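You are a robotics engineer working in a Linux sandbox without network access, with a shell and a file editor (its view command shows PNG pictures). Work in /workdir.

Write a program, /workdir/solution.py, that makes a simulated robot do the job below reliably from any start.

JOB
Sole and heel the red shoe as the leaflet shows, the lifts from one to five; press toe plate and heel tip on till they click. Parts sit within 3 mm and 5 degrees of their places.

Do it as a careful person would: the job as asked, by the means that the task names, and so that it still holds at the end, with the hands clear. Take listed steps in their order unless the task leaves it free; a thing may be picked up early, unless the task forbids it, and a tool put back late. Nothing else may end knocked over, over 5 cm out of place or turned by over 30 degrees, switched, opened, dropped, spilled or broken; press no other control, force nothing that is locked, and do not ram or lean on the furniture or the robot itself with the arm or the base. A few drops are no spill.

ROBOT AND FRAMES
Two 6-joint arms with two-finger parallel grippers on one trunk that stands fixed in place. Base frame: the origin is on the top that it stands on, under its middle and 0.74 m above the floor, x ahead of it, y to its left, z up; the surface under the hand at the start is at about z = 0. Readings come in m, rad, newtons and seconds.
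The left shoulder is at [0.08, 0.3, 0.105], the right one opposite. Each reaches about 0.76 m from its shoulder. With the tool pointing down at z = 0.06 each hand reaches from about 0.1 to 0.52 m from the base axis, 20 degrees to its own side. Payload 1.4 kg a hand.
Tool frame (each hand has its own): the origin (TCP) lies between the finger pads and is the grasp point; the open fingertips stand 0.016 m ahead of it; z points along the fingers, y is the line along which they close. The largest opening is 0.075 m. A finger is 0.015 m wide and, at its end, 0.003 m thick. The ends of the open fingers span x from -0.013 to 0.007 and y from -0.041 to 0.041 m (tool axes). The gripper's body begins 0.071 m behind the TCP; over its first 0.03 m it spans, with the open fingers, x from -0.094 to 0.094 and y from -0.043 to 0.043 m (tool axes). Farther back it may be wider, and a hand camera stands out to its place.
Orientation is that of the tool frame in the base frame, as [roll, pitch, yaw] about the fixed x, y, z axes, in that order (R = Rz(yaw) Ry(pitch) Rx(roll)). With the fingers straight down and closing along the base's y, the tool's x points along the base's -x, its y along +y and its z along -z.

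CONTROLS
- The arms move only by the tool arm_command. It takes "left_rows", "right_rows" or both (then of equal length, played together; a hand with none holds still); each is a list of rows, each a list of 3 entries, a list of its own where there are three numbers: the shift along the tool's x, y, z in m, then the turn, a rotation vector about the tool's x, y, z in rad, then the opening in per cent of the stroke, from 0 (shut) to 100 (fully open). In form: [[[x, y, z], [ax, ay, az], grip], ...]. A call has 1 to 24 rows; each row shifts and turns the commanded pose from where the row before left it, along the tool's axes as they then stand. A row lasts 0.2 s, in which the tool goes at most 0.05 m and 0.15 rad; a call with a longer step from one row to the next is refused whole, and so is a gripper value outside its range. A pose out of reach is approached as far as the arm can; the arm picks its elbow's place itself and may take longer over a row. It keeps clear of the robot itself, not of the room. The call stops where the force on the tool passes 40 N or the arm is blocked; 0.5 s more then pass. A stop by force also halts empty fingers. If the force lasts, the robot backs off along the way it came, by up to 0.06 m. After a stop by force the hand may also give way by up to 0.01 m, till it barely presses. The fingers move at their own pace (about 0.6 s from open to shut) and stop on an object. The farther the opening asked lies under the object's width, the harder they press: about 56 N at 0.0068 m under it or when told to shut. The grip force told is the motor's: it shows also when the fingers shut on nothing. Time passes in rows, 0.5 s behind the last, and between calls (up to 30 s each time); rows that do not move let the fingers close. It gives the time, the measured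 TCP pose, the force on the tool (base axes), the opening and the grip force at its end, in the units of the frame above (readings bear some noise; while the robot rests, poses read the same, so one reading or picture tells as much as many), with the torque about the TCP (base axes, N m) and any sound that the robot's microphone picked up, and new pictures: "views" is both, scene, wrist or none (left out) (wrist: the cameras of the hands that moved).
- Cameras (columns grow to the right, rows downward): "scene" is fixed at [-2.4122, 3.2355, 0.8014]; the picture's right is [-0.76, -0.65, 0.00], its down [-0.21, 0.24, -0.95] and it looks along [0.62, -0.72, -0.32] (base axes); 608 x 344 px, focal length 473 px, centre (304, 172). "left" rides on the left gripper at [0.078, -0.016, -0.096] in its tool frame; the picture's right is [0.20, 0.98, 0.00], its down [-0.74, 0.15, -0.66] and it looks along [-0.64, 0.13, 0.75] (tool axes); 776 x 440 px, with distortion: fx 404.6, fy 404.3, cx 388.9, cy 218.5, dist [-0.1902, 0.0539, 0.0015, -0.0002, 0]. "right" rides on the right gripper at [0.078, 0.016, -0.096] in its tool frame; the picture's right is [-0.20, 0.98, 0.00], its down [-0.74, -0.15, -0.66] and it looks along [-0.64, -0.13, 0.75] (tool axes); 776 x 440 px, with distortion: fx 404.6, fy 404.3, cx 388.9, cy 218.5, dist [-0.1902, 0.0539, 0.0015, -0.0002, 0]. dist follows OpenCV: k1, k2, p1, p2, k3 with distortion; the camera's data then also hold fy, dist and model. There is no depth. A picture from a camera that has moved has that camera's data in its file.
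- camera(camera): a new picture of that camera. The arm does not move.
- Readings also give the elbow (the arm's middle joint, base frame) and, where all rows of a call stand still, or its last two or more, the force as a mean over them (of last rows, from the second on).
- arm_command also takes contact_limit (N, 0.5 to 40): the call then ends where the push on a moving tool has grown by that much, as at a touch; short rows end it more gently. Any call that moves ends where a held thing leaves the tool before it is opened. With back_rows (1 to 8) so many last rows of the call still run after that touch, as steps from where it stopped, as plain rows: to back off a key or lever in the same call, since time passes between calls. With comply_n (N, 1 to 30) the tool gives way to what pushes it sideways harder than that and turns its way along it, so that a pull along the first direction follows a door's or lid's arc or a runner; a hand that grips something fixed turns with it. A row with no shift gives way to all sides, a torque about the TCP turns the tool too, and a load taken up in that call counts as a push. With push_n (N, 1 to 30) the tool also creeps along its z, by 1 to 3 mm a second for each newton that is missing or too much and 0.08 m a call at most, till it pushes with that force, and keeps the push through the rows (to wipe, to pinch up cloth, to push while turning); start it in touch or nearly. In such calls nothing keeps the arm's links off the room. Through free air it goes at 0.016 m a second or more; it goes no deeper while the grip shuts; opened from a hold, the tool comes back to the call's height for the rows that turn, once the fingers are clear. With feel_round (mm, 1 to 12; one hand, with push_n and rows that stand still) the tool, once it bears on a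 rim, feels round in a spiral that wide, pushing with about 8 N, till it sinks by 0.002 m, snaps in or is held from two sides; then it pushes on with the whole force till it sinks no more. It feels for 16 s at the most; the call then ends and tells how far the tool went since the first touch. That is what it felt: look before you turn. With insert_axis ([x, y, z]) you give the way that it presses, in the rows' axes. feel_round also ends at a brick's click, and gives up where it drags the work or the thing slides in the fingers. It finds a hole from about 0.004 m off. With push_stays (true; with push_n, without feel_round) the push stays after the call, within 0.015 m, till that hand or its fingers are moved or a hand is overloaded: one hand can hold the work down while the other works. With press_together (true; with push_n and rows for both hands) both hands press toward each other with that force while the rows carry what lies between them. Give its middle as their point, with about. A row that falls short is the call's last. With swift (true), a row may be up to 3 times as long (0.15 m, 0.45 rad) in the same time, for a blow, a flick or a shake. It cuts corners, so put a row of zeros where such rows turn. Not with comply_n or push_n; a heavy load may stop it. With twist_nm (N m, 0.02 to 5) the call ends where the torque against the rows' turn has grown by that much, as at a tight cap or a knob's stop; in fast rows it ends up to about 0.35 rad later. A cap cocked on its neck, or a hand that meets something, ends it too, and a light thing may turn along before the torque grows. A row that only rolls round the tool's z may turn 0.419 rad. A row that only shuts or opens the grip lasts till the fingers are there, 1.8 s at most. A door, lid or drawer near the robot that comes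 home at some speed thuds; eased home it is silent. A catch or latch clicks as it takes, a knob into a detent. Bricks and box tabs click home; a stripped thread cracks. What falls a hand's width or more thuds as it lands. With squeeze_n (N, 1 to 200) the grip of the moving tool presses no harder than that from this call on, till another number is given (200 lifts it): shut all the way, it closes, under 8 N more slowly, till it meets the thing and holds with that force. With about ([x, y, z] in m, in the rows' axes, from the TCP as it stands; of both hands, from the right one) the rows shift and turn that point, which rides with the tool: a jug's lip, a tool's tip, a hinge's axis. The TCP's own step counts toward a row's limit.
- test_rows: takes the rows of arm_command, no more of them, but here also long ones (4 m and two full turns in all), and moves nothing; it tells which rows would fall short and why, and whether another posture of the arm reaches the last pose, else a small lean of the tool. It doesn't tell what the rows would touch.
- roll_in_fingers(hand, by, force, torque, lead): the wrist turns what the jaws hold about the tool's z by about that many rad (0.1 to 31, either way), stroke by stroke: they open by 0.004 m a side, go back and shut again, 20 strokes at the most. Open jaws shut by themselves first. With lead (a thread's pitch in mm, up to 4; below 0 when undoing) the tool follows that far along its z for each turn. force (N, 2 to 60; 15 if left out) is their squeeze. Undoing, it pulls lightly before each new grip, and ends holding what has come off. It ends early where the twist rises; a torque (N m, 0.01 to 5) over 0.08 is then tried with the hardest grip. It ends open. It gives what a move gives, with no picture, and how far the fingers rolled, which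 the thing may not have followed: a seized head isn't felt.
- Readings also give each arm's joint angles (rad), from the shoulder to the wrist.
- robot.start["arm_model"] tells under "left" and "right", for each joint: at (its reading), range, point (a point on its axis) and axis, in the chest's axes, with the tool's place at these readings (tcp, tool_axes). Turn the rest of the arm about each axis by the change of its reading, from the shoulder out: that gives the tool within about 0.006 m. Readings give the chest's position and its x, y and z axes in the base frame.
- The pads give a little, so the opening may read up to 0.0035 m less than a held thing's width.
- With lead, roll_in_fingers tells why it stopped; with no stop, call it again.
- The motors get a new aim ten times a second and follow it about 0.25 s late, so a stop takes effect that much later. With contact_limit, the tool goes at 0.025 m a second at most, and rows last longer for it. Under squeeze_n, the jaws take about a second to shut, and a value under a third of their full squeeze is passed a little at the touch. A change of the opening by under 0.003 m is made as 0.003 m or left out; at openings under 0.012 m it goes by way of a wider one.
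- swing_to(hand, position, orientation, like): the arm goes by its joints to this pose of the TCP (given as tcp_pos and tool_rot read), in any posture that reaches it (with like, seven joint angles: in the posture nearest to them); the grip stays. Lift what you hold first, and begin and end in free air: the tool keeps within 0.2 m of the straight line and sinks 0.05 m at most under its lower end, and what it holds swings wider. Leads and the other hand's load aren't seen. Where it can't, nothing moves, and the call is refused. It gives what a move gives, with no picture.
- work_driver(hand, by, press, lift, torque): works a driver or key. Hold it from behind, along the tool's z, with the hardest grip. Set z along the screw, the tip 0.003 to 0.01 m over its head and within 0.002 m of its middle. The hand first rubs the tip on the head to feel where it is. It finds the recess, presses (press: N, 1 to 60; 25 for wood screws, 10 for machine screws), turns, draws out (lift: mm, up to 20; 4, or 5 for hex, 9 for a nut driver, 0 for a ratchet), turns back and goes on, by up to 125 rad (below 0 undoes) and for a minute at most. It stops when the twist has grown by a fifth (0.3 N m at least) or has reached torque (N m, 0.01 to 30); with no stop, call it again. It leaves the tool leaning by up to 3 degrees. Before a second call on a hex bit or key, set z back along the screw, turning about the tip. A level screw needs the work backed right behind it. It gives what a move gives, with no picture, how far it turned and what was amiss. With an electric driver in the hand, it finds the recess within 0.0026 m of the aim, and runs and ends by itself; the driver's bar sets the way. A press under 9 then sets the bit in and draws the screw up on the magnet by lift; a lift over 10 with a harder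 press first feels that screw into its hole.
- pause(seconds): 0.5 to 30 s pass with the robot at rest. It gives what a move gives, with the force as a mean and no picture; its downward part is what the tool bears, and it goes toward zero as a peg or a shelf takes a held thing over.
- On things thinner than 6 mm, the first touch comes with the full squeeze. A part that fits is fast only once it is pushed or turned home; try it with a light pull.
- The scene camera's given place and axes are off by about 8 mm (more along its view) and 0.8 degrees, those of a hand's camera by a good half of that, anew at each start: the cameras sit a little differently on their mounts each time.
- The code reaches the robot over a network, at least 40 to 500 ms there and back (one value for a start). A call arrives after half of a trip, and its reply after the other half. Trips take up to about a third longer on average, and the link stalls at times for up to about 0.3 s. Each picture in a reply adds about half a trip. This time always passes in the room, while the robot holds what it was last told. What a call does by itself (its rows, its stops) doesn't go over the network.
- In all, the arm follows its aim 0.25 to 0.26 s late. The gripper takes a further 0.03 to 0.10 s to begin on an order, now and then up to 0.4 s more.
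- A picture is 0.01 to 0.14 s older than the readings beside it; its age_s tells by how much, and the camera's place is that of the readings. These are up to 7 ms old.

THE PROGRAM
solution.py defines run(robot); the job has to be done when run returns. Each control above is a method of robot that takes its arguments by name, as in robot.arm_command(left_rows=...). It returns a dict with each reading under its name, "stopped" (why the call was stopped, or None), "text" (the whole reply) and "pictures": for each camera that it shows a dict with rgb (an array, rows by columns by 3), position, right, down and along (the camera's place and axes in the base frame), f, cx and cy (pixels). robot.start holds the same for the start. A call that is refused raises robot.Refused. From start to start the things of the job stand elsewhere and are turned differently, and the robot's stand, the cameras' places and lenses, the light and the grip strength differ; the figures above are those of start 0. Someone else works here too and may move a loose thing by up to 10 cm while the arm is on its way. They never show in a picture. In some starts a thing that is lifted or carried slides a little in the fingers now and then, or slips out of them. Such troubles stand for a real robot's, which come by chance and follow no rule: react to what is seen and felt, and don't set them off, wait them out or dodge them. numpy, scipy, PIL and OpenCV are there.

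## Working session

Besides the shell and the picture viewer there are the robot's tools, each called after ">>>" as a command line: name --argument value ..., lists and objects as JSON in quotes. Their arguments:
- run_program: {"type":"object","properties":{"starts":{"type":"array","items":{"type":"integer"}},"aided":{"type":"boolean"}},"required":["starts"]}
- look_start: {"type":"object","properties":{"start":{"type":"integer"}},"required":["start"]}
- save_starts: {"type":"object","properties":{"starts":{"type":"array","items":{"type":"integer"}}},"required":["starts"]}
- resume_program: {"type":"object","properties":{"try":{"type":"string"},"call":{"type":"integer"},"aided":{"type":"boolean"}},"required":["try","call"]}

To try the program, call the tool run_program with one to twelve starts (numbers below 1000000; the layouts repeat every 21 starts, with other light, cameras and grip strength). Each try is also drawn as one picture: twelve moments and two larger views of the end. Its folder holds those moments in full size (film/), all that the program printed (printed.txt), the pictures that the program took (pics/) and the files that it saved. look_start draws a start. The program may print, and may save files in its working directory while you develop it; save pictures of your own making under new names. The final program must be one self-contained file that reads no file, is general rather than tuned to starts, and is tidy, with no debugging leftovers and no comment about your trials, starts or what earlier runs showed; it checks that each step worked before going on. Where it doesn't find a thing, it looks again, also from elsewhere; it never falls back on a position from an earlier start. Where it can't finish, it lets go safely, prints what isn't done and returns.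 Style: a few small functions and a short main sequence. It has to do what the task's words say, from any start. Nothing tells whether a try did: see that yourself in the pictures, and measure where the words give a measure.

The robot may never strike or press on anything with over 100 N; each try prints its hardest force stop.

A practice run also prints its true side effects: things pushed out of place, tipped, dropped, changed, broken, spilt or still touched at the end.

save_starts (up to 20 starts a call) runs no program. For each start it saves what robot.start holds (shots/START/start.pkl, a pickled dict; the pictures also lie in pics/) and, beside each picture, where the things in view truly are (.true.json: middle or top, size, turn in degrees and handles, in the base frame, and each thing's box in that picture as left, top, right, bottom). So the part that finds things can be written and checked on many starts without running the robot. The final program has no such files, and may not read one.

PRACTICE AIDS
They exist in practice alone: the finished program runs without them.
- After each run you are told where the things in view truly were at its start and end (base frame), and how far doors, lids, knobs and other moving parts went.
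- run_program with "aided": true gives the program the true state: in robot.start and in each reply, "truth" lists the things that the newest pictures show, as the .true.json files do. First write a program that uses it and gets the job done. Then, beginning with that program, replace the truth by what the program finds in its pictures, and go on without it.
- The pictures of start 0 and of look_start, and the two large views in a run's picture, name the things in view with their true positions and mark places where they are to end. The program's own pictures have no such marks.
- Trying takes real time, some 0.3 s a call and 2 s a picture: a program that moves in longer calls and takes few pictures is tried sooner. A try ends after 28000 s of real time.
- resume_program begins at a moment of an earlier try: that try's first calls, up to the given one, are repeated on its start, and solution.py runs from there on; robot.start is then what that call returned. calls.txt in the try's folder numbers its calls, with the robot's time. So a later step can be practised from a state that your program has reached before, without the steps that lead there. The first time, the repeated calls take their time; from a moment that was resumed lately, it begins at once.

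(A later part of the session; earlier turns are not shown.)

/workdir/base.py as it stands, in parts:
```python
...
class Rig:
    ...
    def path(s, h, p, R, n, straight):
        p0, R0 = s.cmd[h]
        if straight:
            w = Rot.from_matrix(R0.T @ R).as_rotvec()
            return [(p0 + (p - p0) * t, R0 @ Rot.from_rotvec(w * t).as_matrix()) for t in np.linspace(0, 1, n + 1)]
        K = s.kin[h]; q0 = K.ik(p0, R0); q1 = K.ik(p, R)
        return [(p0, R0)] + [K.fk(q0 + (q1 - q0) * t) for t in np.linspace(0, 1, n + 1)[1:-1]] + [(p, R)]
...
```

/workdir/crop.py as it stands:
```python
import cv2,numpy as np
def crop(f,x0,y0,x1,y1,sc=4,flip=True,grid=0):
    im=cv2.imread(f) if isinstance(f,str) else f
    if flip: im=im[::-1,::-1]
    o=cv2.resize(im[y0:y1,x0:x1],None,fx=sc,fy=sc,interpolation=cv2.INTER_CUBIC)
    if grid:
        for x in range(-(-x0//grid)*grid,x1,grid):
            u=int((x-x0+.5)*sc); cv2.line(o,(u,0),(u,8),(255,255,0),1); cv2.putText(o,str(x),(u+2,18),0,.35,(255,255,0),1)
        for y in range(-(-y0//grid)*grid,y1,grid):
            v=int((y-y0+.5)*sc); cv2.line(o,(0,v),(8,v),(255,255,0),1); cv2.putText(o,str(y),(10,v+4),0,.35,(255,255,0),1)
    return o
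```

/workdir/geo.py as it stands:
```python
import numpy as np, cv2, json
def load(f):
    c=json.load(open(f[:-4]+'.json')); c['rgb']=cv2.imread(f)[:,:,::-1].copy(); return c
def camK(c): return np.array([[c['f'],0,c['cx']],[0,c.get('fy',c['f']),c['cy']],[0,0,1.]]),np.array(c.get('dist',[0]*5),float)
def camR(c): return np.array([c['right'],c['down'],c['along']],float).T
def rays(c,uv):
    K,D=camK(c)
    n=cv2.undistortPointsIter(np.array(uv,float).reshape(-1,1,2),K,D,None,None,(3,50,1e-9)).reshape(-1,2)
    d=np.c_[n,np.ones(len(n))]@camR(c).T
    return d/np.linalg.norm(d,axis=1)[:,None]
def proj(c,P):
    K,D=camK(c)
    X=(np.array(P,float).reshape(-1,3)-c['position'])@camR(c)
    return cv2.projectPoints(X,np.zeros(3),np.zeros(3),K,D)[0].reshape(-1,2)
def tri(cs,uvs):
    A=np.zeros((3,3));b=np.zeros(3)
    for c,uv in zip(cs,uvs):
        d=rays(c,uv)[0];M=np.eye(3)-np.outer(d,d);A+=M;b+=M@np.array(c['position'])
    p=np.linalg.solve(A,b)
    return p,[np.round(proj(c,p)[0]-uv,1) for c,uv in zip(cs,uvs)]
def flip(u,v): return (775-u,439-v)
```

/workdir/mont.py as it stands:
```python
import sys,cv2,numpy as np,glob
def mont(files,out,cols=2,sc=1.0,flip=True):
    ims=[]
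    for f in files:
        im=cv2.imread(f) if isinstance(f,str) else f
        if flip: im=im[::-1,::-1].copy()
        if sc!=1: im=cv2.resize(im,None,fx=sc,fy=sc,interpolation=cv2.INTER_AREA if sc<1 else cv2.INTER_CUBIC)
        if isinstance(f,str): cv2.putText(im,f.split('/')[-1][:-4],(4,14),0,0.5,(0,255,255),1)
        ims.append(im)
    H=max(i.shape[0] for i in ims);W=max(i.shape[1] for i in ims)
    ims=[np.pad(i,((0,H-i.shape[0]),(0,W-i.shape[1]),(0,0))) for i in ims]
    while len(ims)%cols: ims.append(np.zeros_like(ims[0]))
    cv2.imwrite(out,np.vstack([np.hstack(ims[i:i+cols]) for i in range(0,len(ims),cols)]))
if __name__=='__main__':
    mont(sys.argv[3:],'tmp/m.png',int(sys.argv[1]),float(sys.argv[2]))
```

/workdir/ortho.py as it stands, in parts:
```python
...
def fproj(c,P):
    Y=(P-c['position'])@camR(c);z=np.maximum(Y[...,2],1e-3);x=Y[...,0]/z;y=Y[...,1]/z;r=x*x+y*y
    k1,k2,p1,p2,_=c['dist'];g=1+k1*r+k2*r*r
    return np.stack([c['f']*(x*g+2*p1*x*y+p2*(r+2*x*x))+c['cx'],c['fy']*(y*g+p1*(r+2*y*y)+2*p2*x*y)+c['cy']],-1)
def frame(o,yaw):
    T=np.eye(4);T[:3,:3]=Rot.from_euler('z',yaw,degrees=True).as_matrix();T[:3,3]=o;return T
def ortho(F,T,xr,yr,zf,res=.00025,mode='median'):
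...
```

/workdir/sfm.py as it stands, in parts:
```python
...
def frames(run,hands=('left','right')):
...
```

View /workdir/tmp/m1.png

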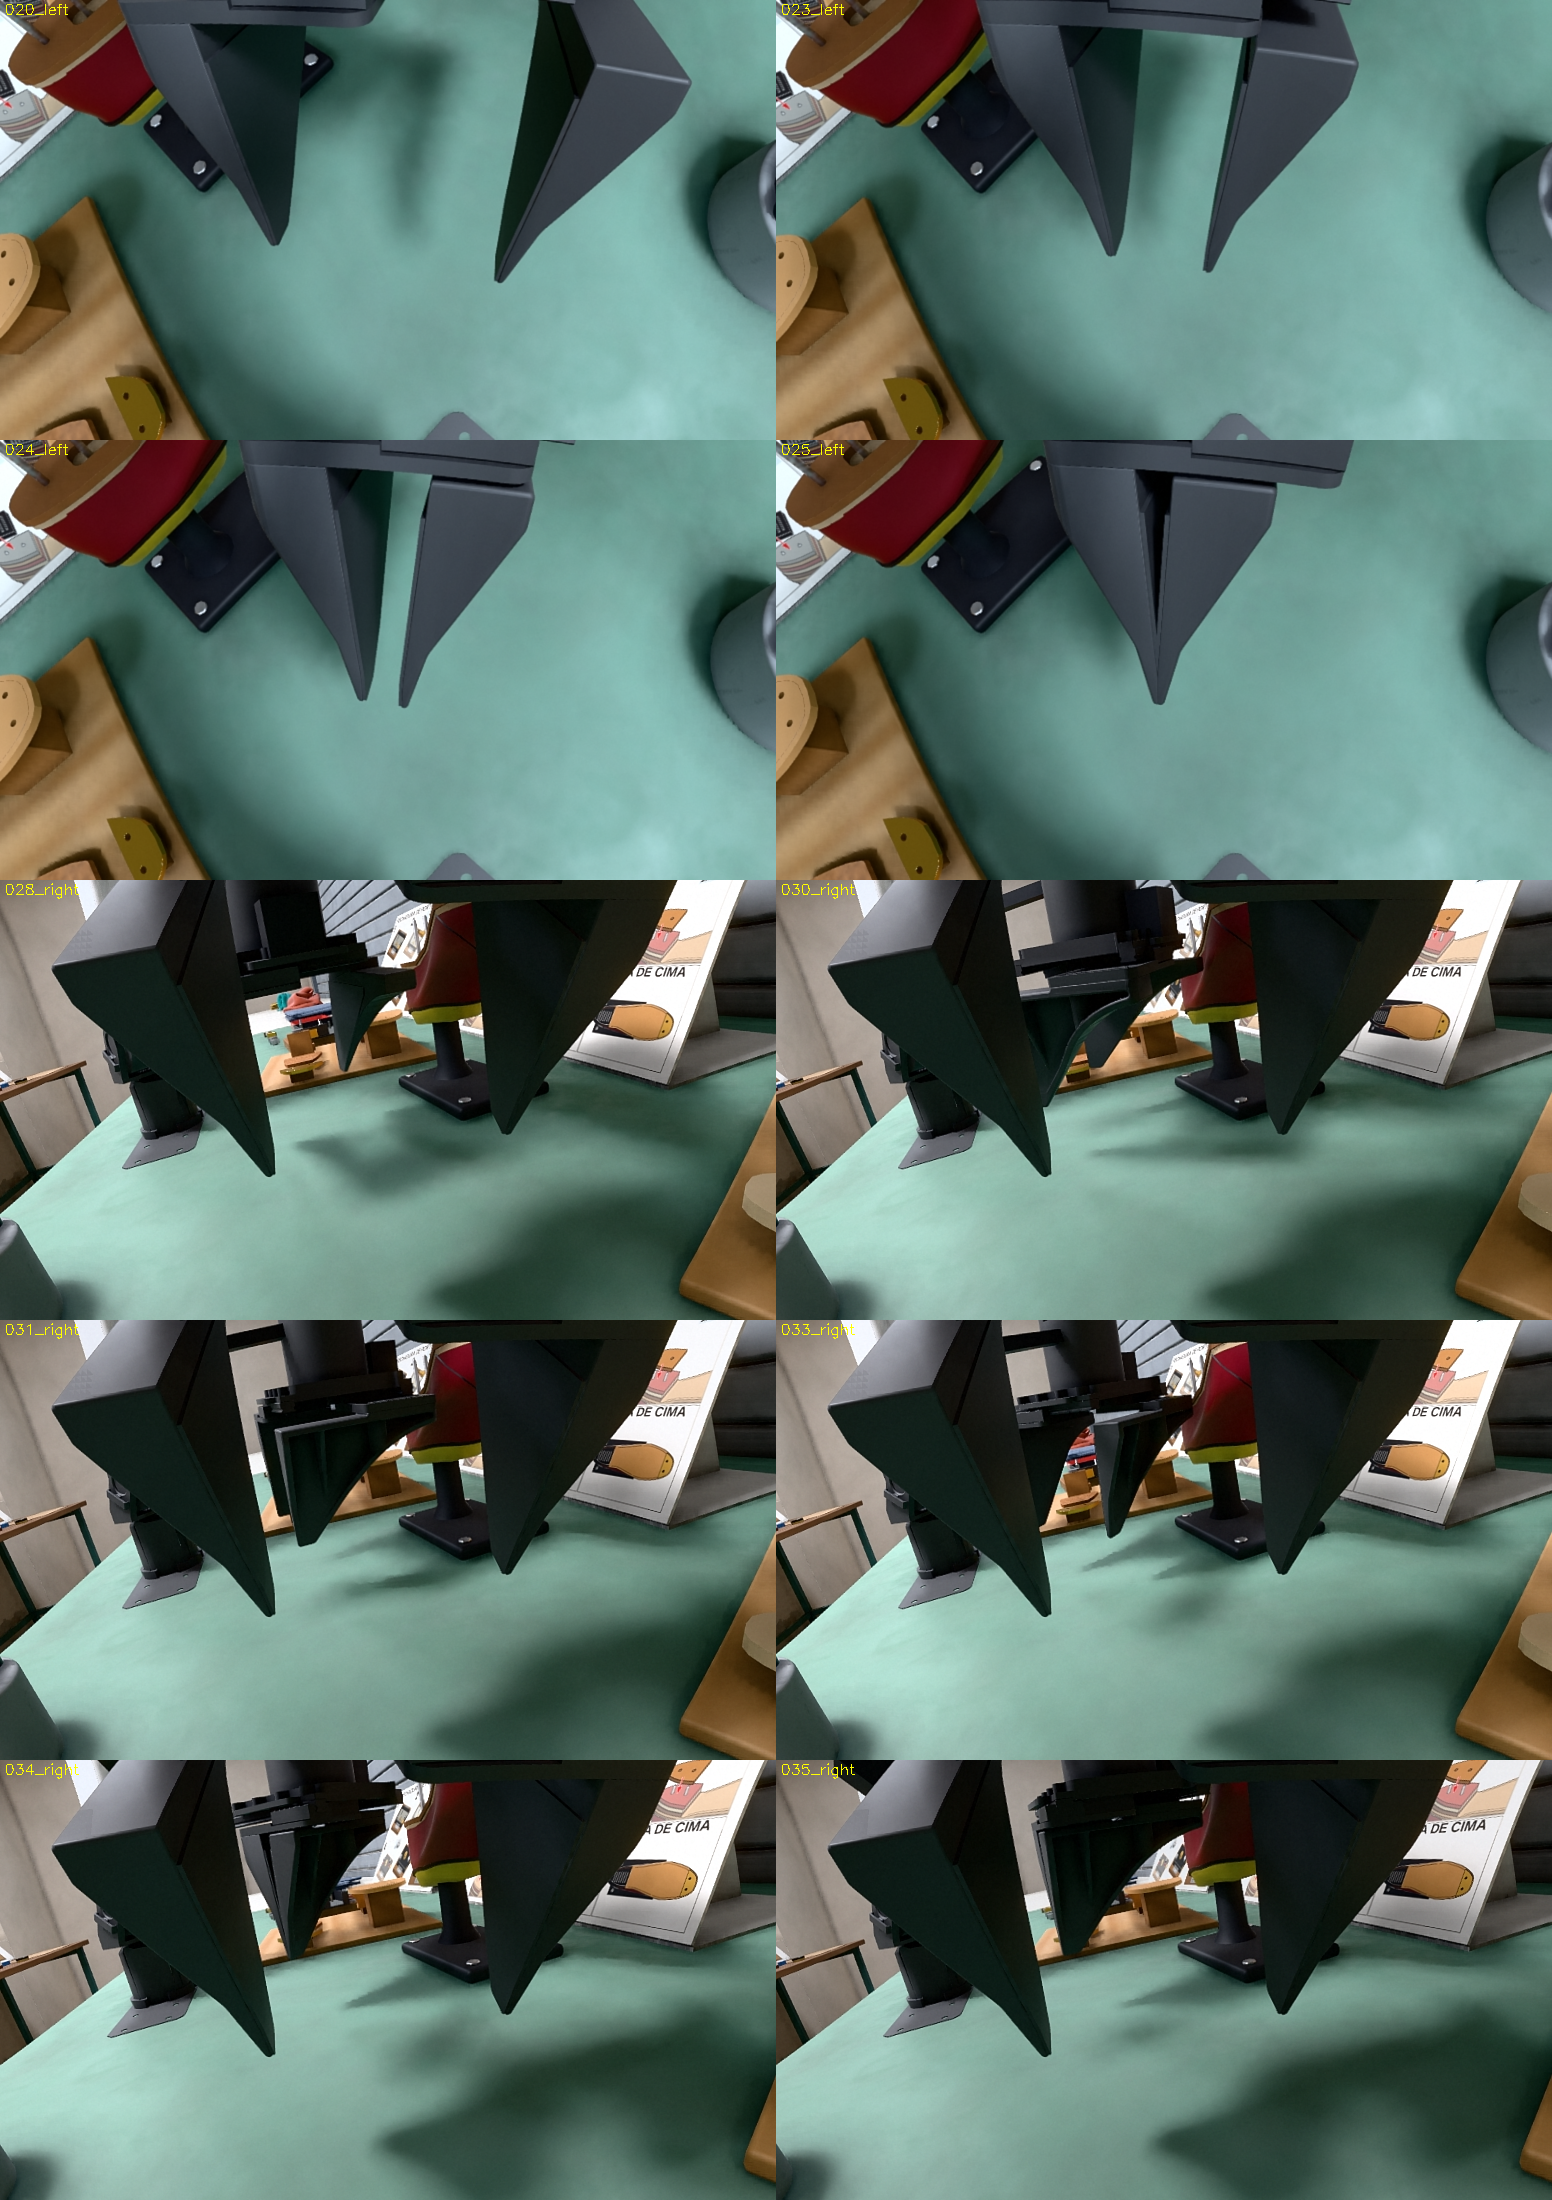

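```bash
cd /workdir; python3 -c "
from crop import *; from mont import mont; import pickle
d='runs/006_start12/pics/'
g=lambda f:(255*(cv2.imread(d+f)/255.)**.6).astype(np.uint8)
mont([crop(g('020_left.png'),100,0,720,300,2.5,True,20),crop(g('024_left.png'),100,0,720,300,2.5,True,20)],'tmp/m1.png',1,1,False)
mont([crop(g('020_left.png'),235,180,315,260,6,True,10),crop(g('020_left.png'),480,210,560,290,6,True,10),crop(g('024_left.png'),340,195,420,275,6,True,10),crop(g('025_left.png'),340,195,420,275,6,True,10),crop(g('031_right.png'),250,80,410,240,3,True,10),crop(g('035_right.png'),250,40,410,200,3,True,10)],'tmp/m2.png',3,1,False)
"
```

```text
(no output)
```

View /workdir/tmp/m1.png

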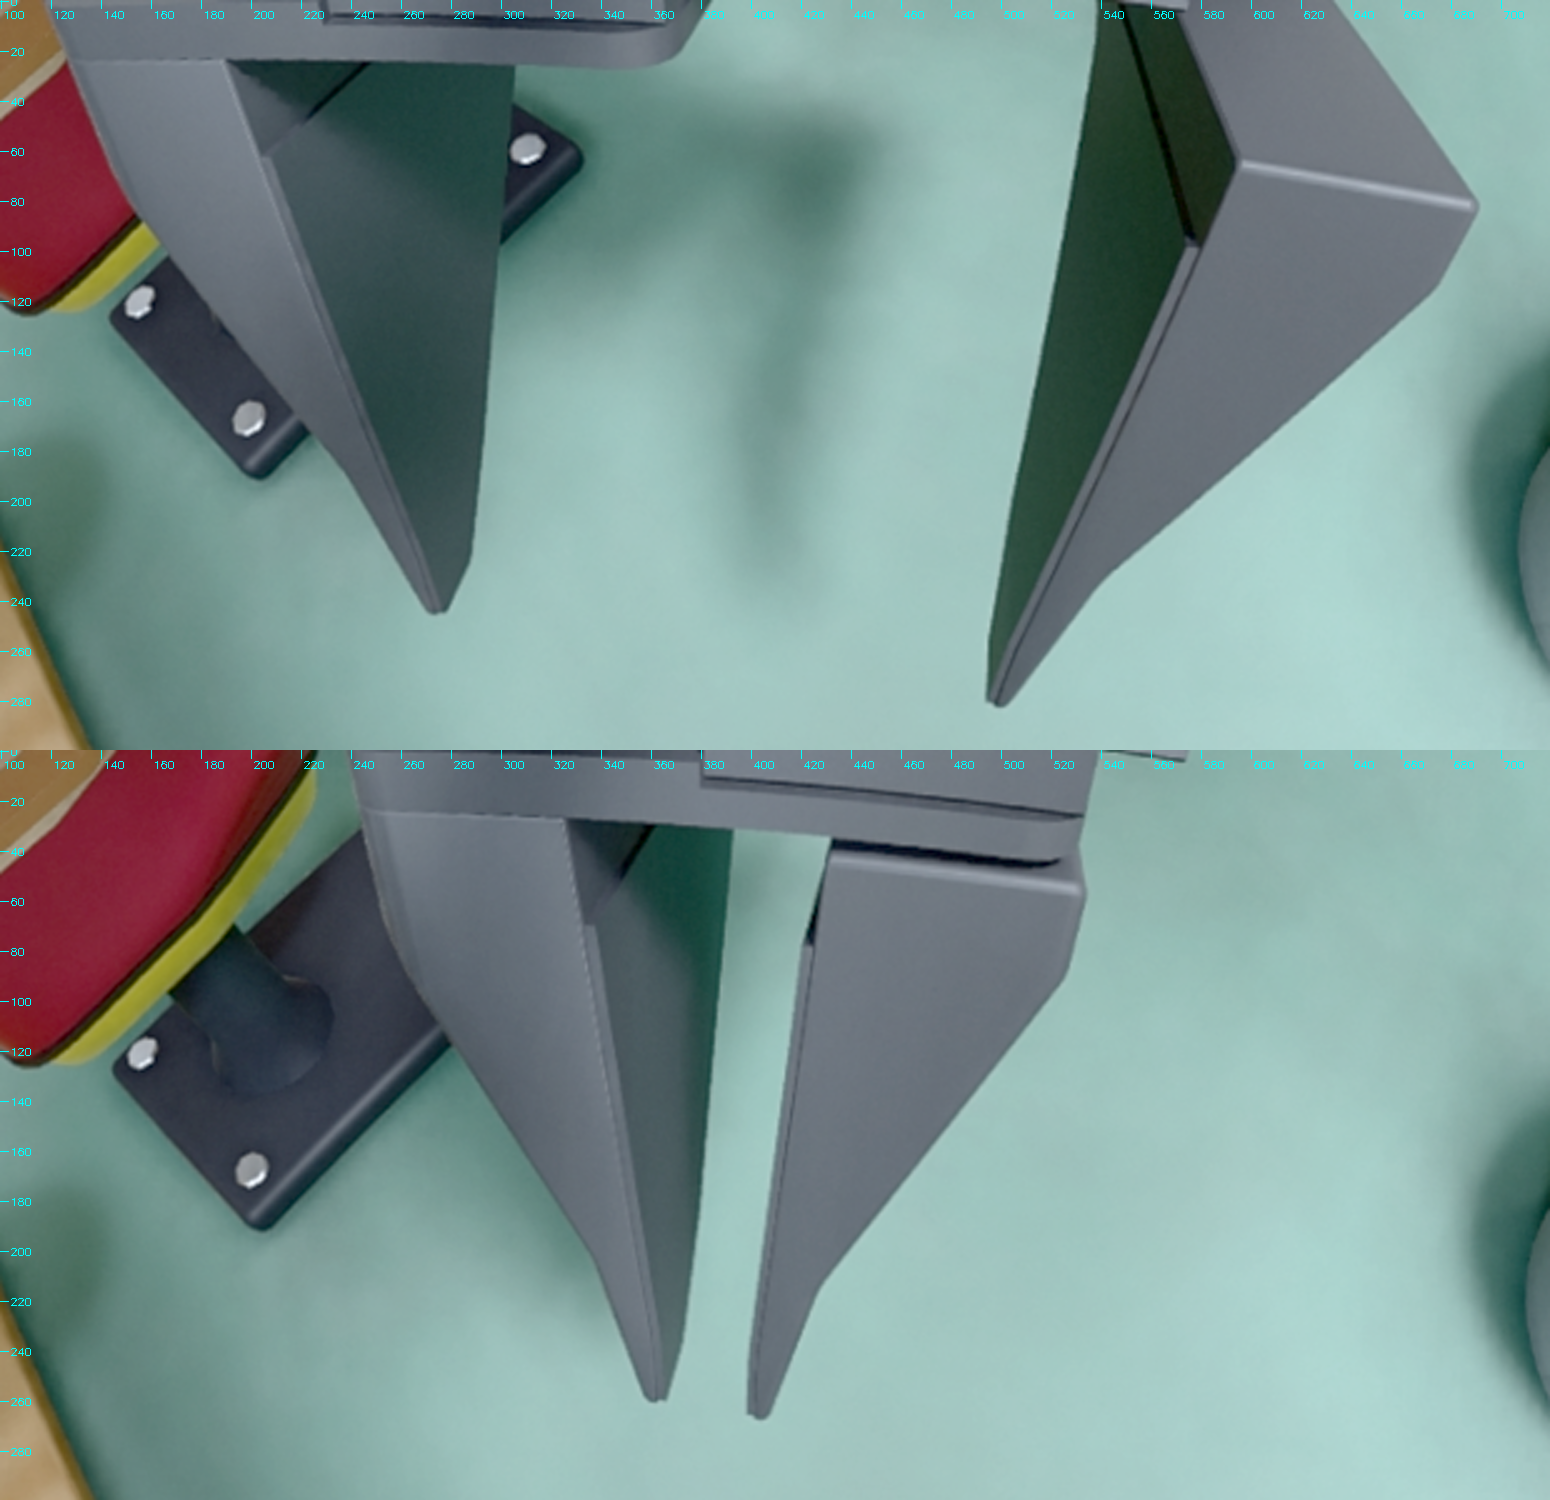

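View /workdir/tmp/m2.png

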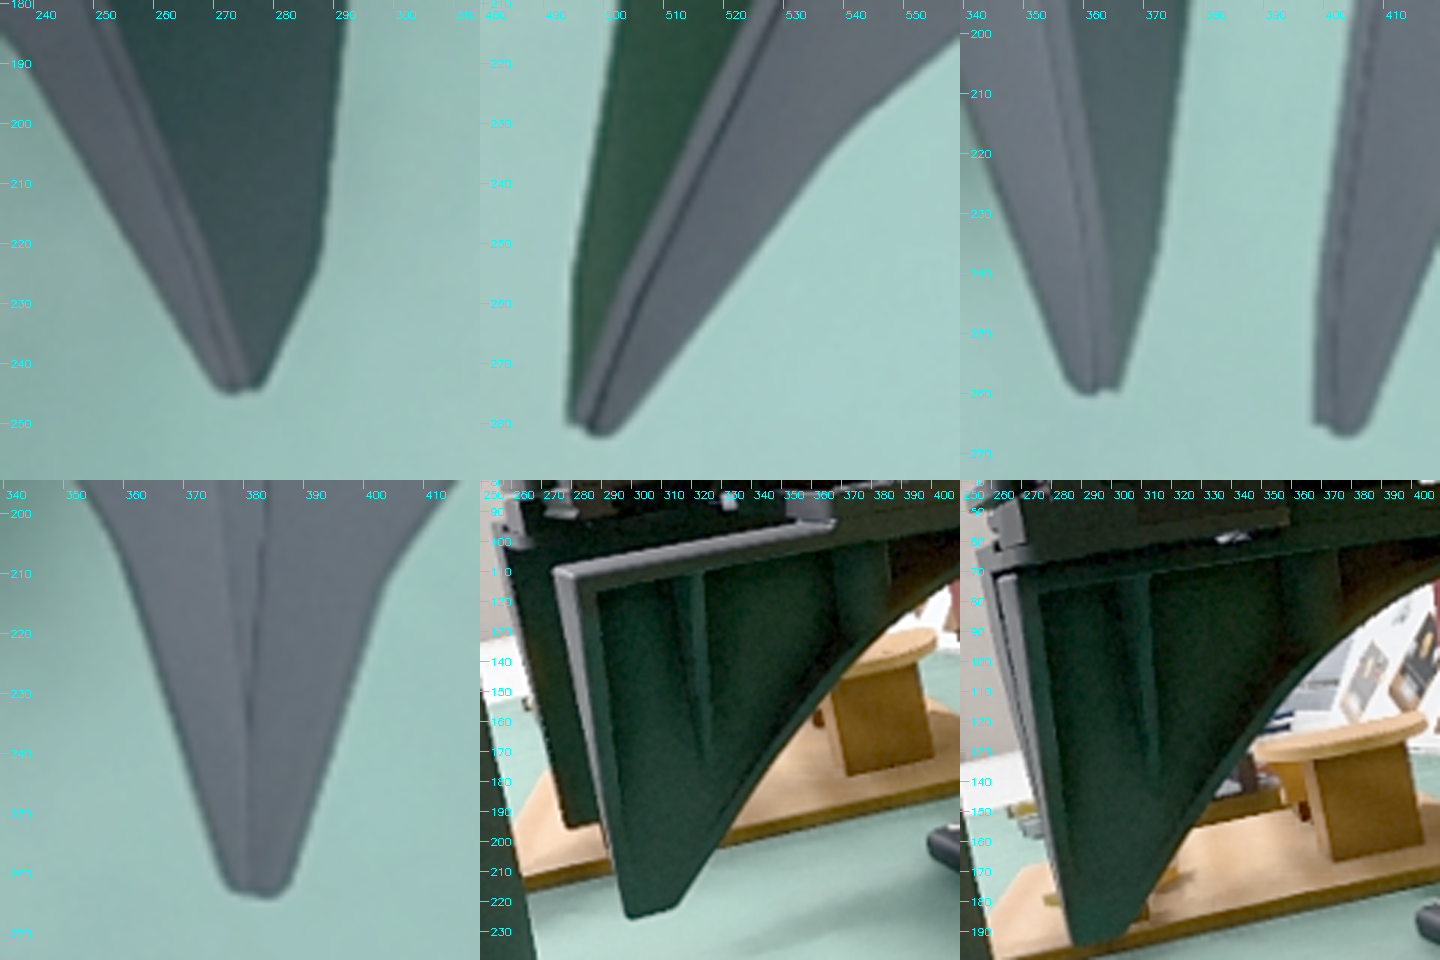

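```bash
cd /workdir; python3 sfm.py runs/006_start12 | head -3;  python3 gauge.py runs/006_start12; python3 -c "
from ortho import *
F,st=pickle.load(open('runs/005_start3/cams.pkl','rb'))
T=frame([.3267,.215,.113],-87.5)
zf=lambda x:np.interp(x,[.043,.114],[0,.034])
a=ortho([F[i] for i in (4,5,6,7,8,9,10,11,12,13,14,16)],T,(-.04,.22),(-.055,.045),zf,.00017)
b=ortho([F[i] for i in (8,9,10,11,14,15)],T,(-.04,.22),(-.055,.045),zf,.00017)
c=ortho([F[i] for i in (2,3,4,8,9,13,16,17,18,19)],T,(-.08,.18),(-.06,.06),lambda x:0*x-.10,.00017)
cv2.imwrite('tmp/m.png',np.vstack([a,b,c]))
"
```

```text
pts 524 obs 2340 median err 0.12476881282370392 inl 0.9615384615384616
[[  1.2959 -10.8003  -4.6874   4.8929   0.0091  -0.0093   0.0001  -0.0044]
 [  0.7576   1.0726  -1.5861  -2.1096  -0.0035   0.0021   0.0001  -0.0012]]
[ 0.04 -0.07 -0.05  0.59  1.65  1.53] [ 2.1 -3.5 -5. ] [-0.11  0.03  0.04]
[-0.06 -1.61  0.02 -0.   -0.51 -0.67] [-1.4 -0.2  0.4] [ 0.33 -0.46 -0.39]/workdir/sfm.py:41: RuntimeWarning: invalid value encountered in divide
  n=np.cross(feat[i][2],b);n/=np.linalg.norm(n,axis=1)[:,None]
/workdir/sfm.py:42: RuntimeWarning: divide by zero encountered in scalar divide
  S=np.where(np.abs(n@feat[j][2].T)<0.07+0.006/np.linalg.norm(b),S,0)
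```

View /workdir/tmp/m.png

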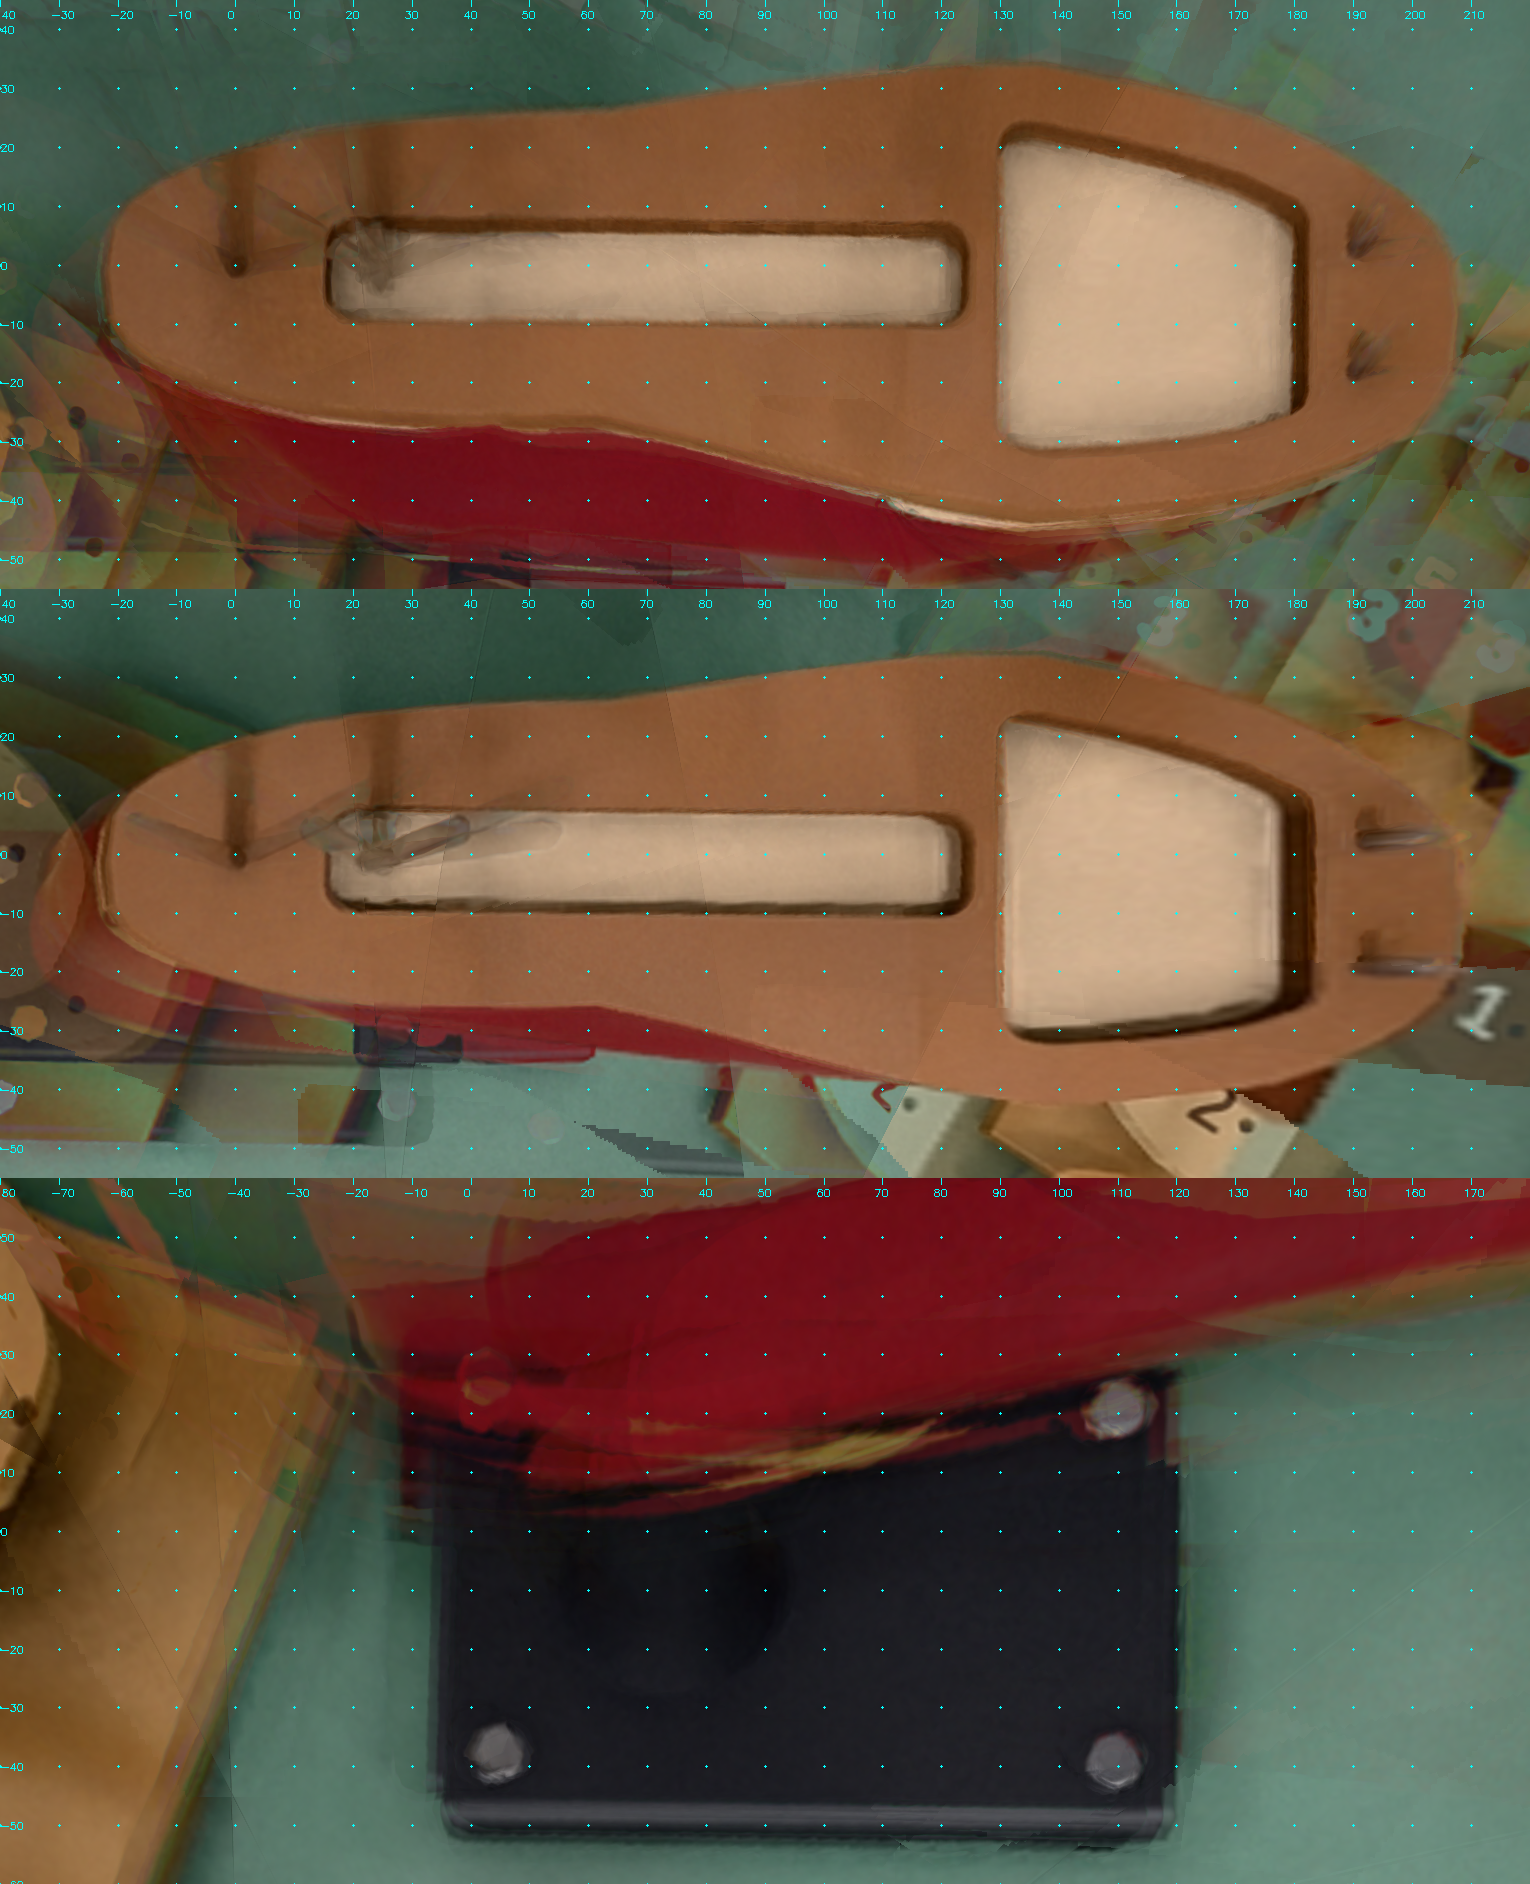

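```bash
cd /workdir; python3 -c "
from ortho import *
from mont import mont
F,st=pickle.load(open('runs/005_start3/cams.pkl','rb'))
def yawT(c,yaw,dx,dy,z): 
    T=frame([c[0],c[1],z],yaw);T[:3,3]+=T[:3,0]*dx+T[:3,1]*dy;return T
zf=lambda x:np.interp(x,[.043,.114],[0,.034])
a=ortho([F[i] for i in (22,)],yawT((.293,.459),-111,-.07,-.028,.026),(0,.26),(-.03,.03),zf,.00017)
b=ortho([F[i] for i in (25,)],yawT((.256,.359),-111,-.0,-.025,.024),(-.04,.09),(-.04,.04),lambda x:0*x,.000085*2)
b2=ortho([F[i] for i in (24,)],yawT((.256,.359),-111,-.0,-.025,.024),(-.04,.09),(-.04,.04),lambda x:0*x,.000085*2)
G,st=pickle.load(open('runs/006_start12/cams.pkl','rb'))
print([(i,c['hand'],c['n']) for i,c in enumerate(G)])
c=ortho([G[i] for i in (3,4,5,7,8,9,10)],yawT((.424,-.147),-72,0,0,.026),(-.13,.13),(-.135,.135),lambda x:0*x,.00017*1.5)
cv2.imwrite('tmp/m.png',np.vstack([a,np.hstack([b,b2])]));cv2.imwrite('tmp/m1.png',c)
"
```

```text
[(0, 'left', np.int64(4)), (1, 'right', np.int64(25)), (2, 'right', np.int64(42)), (3, 'right', np.int64(14)), (4, 'right', np.int64(29)), (5, 'right', np.int64(10)), (6, 'right', np.int64(29)), (7, 'right', np.int64(10)), (8, 'right', np.int64(30)), (9, 'right', np.int64(35)), (10, 'right', np.int64(36)), (11, 'right', np.int64(14)), (12, 'right', np.int64(42)), (13, 'left', np.int64(73)), (14, 'right', np.int64(151)), (15, 'left', np.int64(92)), (16, 'right', np.int64(131)), (17, 'left', np.int64(87)), (18, 'right', np.int64(139)), (19, 'left', np.int64(86)), (20, 'right', np.int64(128)), (21, 'left', np.int64(85)), (22, 'right', np.int64(135)), (23, 'left', np.int64(87)), (24, 'right', np.int64(152)), (25, 'left', np.int64(0)), (26, 'right', np.int64(70)), (27, 'left', np.int64(24)), (28, 'right', np.int64(77)), (29, 'left', np.int64(0)), (30, 'right',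 np.int64(82)), (31, 'left', np.int64(0)), (32, 'right', np.int64(76)), (33, 'left', np.int64(0)), (34, 'right', np.int64(86)), (35, 'left', np.int64(0)), (36, 'right', np.int64(86)), (37, 'left', np.int64(0)), (38, 'right', np.int64(83))]
```

View /workdir/tmp/m.png

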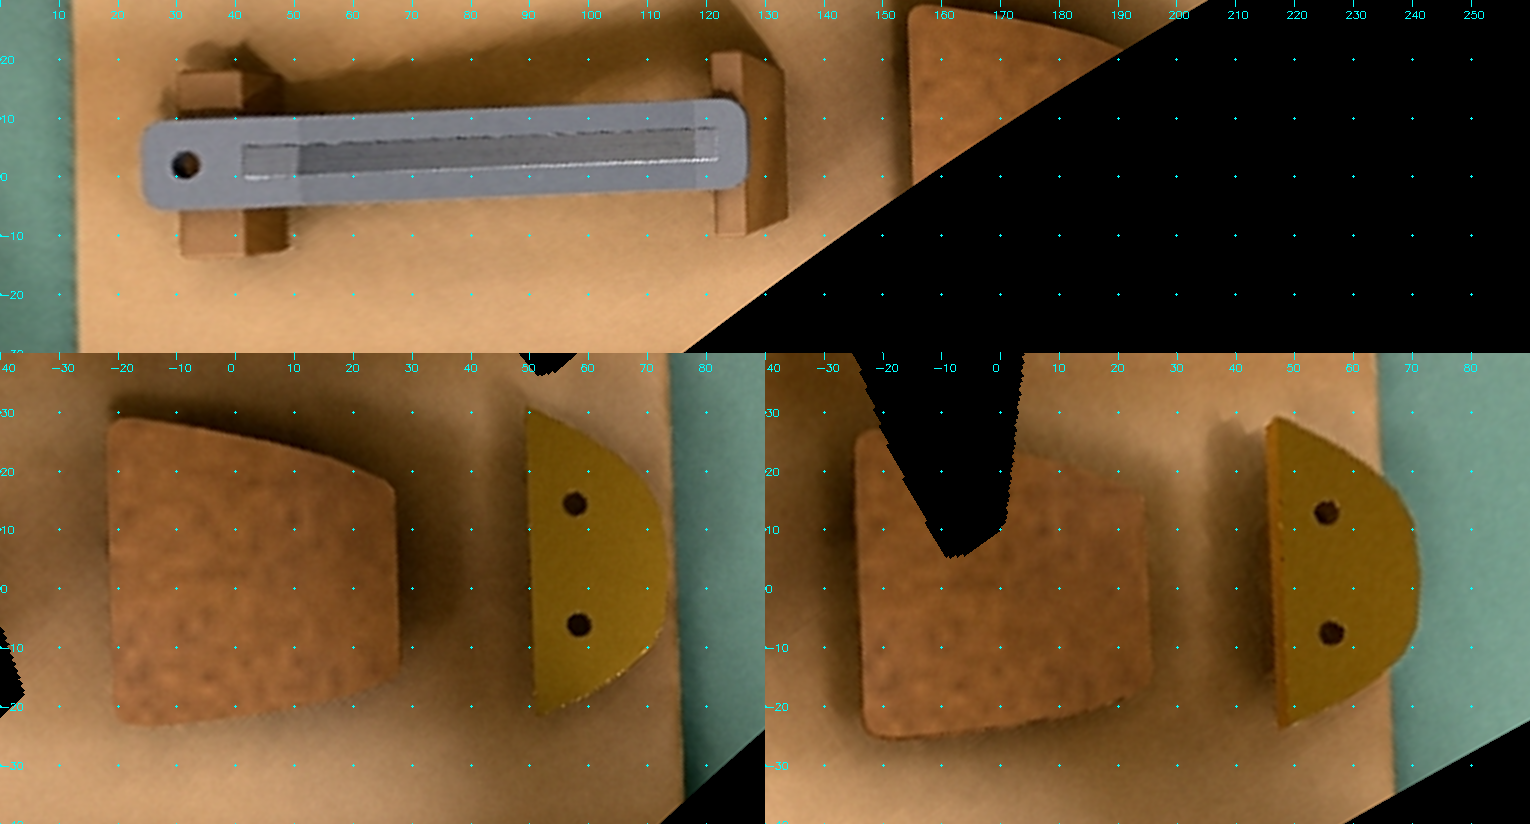

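View /workdir/tmp/m1.png

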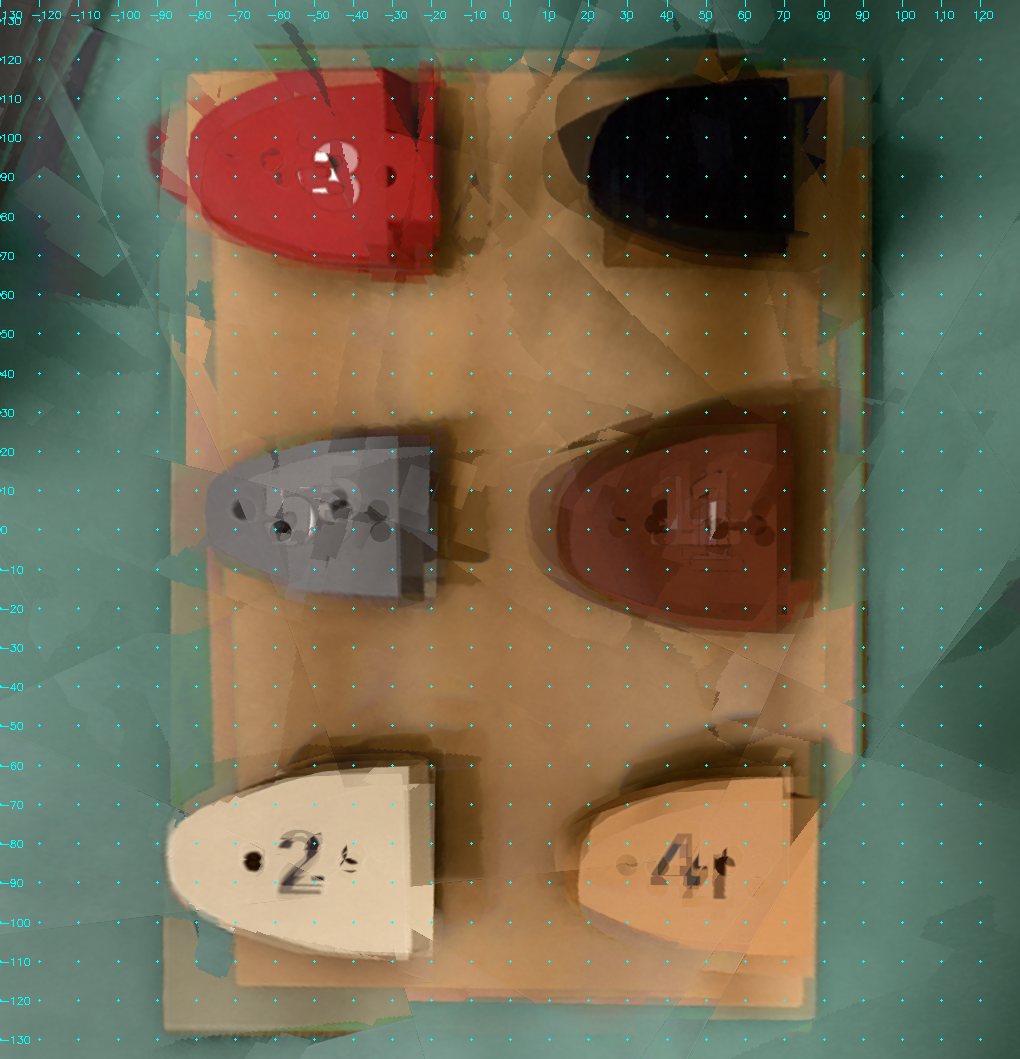

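```bash
cd /workdir; python3 -c "
from ortho import *
from scipy.optimize import least_squares
F,st=frames('runs/006_start12',('left',))
c=F[1]
def toolcam(sh,m):
    R=np.array([[.2032,.9791,0],[-.739,.153,-.656],[-.642,.133,.755]]).T;R=Rot.from_matrix(R).as_matrix()@Rot.from_rotvec(m[3:]).as_matrix()
    return dict(c,position=np.array([.078,-.016,-.096])+m[:3]+sh,right=R[:,0],down=R[:,1],along=R[:,2])
# image-left finger in flipped view = +y
O={'pad':[(278.3,244),(494.2,280.3),(366,259.5),(398.5,265)],'outer':[(270,244),(502.5,281),(357.5,259),(407.5,265.5)],'rear':[(288.3,222),(494.6,257),(373,238),None],
'knee':[(238,188),(539,233),(338,204),(427,215)],'upper':[(154,85),(674.8,116),(262,87),(525.6,91)],'padtop':[(208.8,61.2),(573.6,98),(338.4,70),(421,78)],'top':[None,(691.6,82.8),None,(534,57)],'reartop':[(306,26.4),None,(393,31.5),None],'topin':[None,(596,65),None,(432,43)]}
def res(x):
    out=[];m=x[:6]
    for k,(n,o) in enumerate(O.items()):
        p=x[6+3*k:9+3*k]
        for (s,w),u in zip([(1,.0749),(-1,.0749),(1,.011),(-1,.011)],o):
            if u: out+=list((fproj(toolcam(0,m),np.array([p[0],s*(p[1]+w/2),p[2]]))-flip(u[0]-.3,u[1]-.3))*(.2 if n=='reartop' else 1))
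    return np.r_[out,(m[0]-.004)/.001,(m[2]-.002)/.001,m[3:]/.01]
s=least_squares(res,np.r_[np.zeros(6),np.tile([.01,0.003,-.02],len(O))],x_scale=.01);print(s.fun.round(1),s.x[:6])
for k,n in enumerate(O): print(n,s.x[6+3*k:9+3*k]*1e3)
"
```

```text
[ 0.2 -1.4 -3.6  0.8 -3.  -0.7  0.5  0.3 -0.4 -0.3 -4.2 -0.  -3.  -0.   1.1 -0.7  1.  -2.6 -2.9  1.6 -3.4  0.1 -0.9 -2.2 -3.3  1.6 -0.8  0.4  1.4 -0.4  0.8 10.1  9.9 -4.9  7.1  9.3 -0.7 -9.6 -1.2
 -4.4 -0.4  3.4  2.1 -0.6  0.7  1.1 -0.2  1.2  0.1 -1.2  0.  -0.1 -0.   0.1 -0.2  1.6  0.1 -1.6 -0.  -0.  -0.5  2.   1.6] [ 0.004  -0.0031  0.002  -0.0053  0.0199  0.0158]
pad [ 8.5135 -0.7164 12.6708]
outer [ 8.6936  2.0643 12.5174]
rear [ 0.3923 -1.4321 10.9045]
knee [  7.4967   6.9116 -11.3867]
upper [  0.5523  27.0805 -45.9674]
padtop [  5.0741   3.7085 -51.531 ]
top [  5.0632  25.9154 -58.2894]
reartop [-52.535    2.6251 -36.7639]
topin [  5.7924   5.8805 -59.2762]
```

```bash
cd /workdir; cat > tmp/f.py <<'EOF'
import sys; sys.path.insert(0,'.')
from ortho import *
from scipy.optimize import least_squares
F,st=frames('runs/006_start12',('left',))
c=F[1]
def toolcam(sh,m):
    R=np.array([[.2032,.9791,0],[-.739,.153,-.656],[-.642,.133,.755]]).T;R=Rot.from_matrix(R).as_matrix()@Rot.from_rotvec(m[3:]).as_matrix()
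    return dict(c,position=np.array([.078,-.016,-.096])+m[:3]+sh,right=R[:,0],down=R[:,1],along=R[:,2])
O={'pad':[(278.3,244),(494.2,280.3),(366,259.5),(398.5,265)],'outer':[(270,244),(502.5,281),(357.5,259),(407.5,265.5)],'rear':[(288.3,222),(494.6,257),(373,238),None],
'knee':[None,(539,233),None,(427,215)],'kneeL':[(238,188),None,(338,204),None],'upper':[None,(674.8,116),None,(525.6,91)],'upperL':[(154,85),None,(262,87),None],'padtop':[(208.8,61.2),(573.6,98),(338.4,70),(421,78)],'top':[None,(691.6,82.8),None,(534,57)],'topin':[None,(596,65),None,(432,43)]}
def res(x):
    out=[];m=x[:6]
    for k,(n,o) in enumerate(O.items()):
        p=x[6+3*k:9+3*k]
        for (s,w),u in zip([(1,.0749),(-1,.0749),(1,.011),(-1,.011)],o):
            if u: out+=list((fproj(toolcam(0,m),np.array([p[0],s*(p[1]+w/2),p[2]]))-flip(u[0]-.3,u[1]-.3))*(.2 if n=='reartop' else 1))
    return np.r_[out,(m[0]-.004)/.001,(m[2]-.002)/.001,m[3:]/.01]
s=least_squares(res,np.r_[np.zeros(6),np.tile([.01,0.003,-.02],len(O))],x_scale=.01);print(s.fun.round(1),s.x[:6])
for k,n in enumerate(O): print(n,s.x[6+3*k:9+3*k]*1e3)
EOF
python3 tmp/f.py
```

```text
[ 0.2 -0.3  0.2  0.2  0.   0.  -0.1  0.1 -0.4  0.9 -0.3 -0.7 -0.   0.8  0.4 -1.   0.2 -1.5  0.   0.8  0.1  0.7 -0.1  0.6  0.1 -0.6  0.1 -0.6 -0.1  0.6 -0.   0.1  0.  -0.1 -0.1  2.3  0.2 -2.1 -0.5
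 -0.9 -0.5 -0.1  0.3  0.3  0.3  0.5  0.1 -0.4 -0.1  0.4  0.  -0.  -0.   0.  -0.  -0.  -0.1  0.1  0.4] [ 0.004  -0.0015  0.002  -0.0006  0.0006  0.0038]
pad [ 5.4179  0.106  17.4821]
outer [ 5.5665  3.0064 17.3772]
rear [-4.2001 -0.1317 17.1584]
knee [ 4.9859  7.6594 -8.5018]
kneeL [  7.0074   6.7486 -10.3129]
upper [  6.1401  25.1855 -51.7201]
upperL [  4.9499  23.347  -44.5672]
padtop [  5.5461   3.4634 -51.4729]
top [  5.6199  25.2475 -59.1562]
topin [  5.9789   5.339  -59.5532]
```

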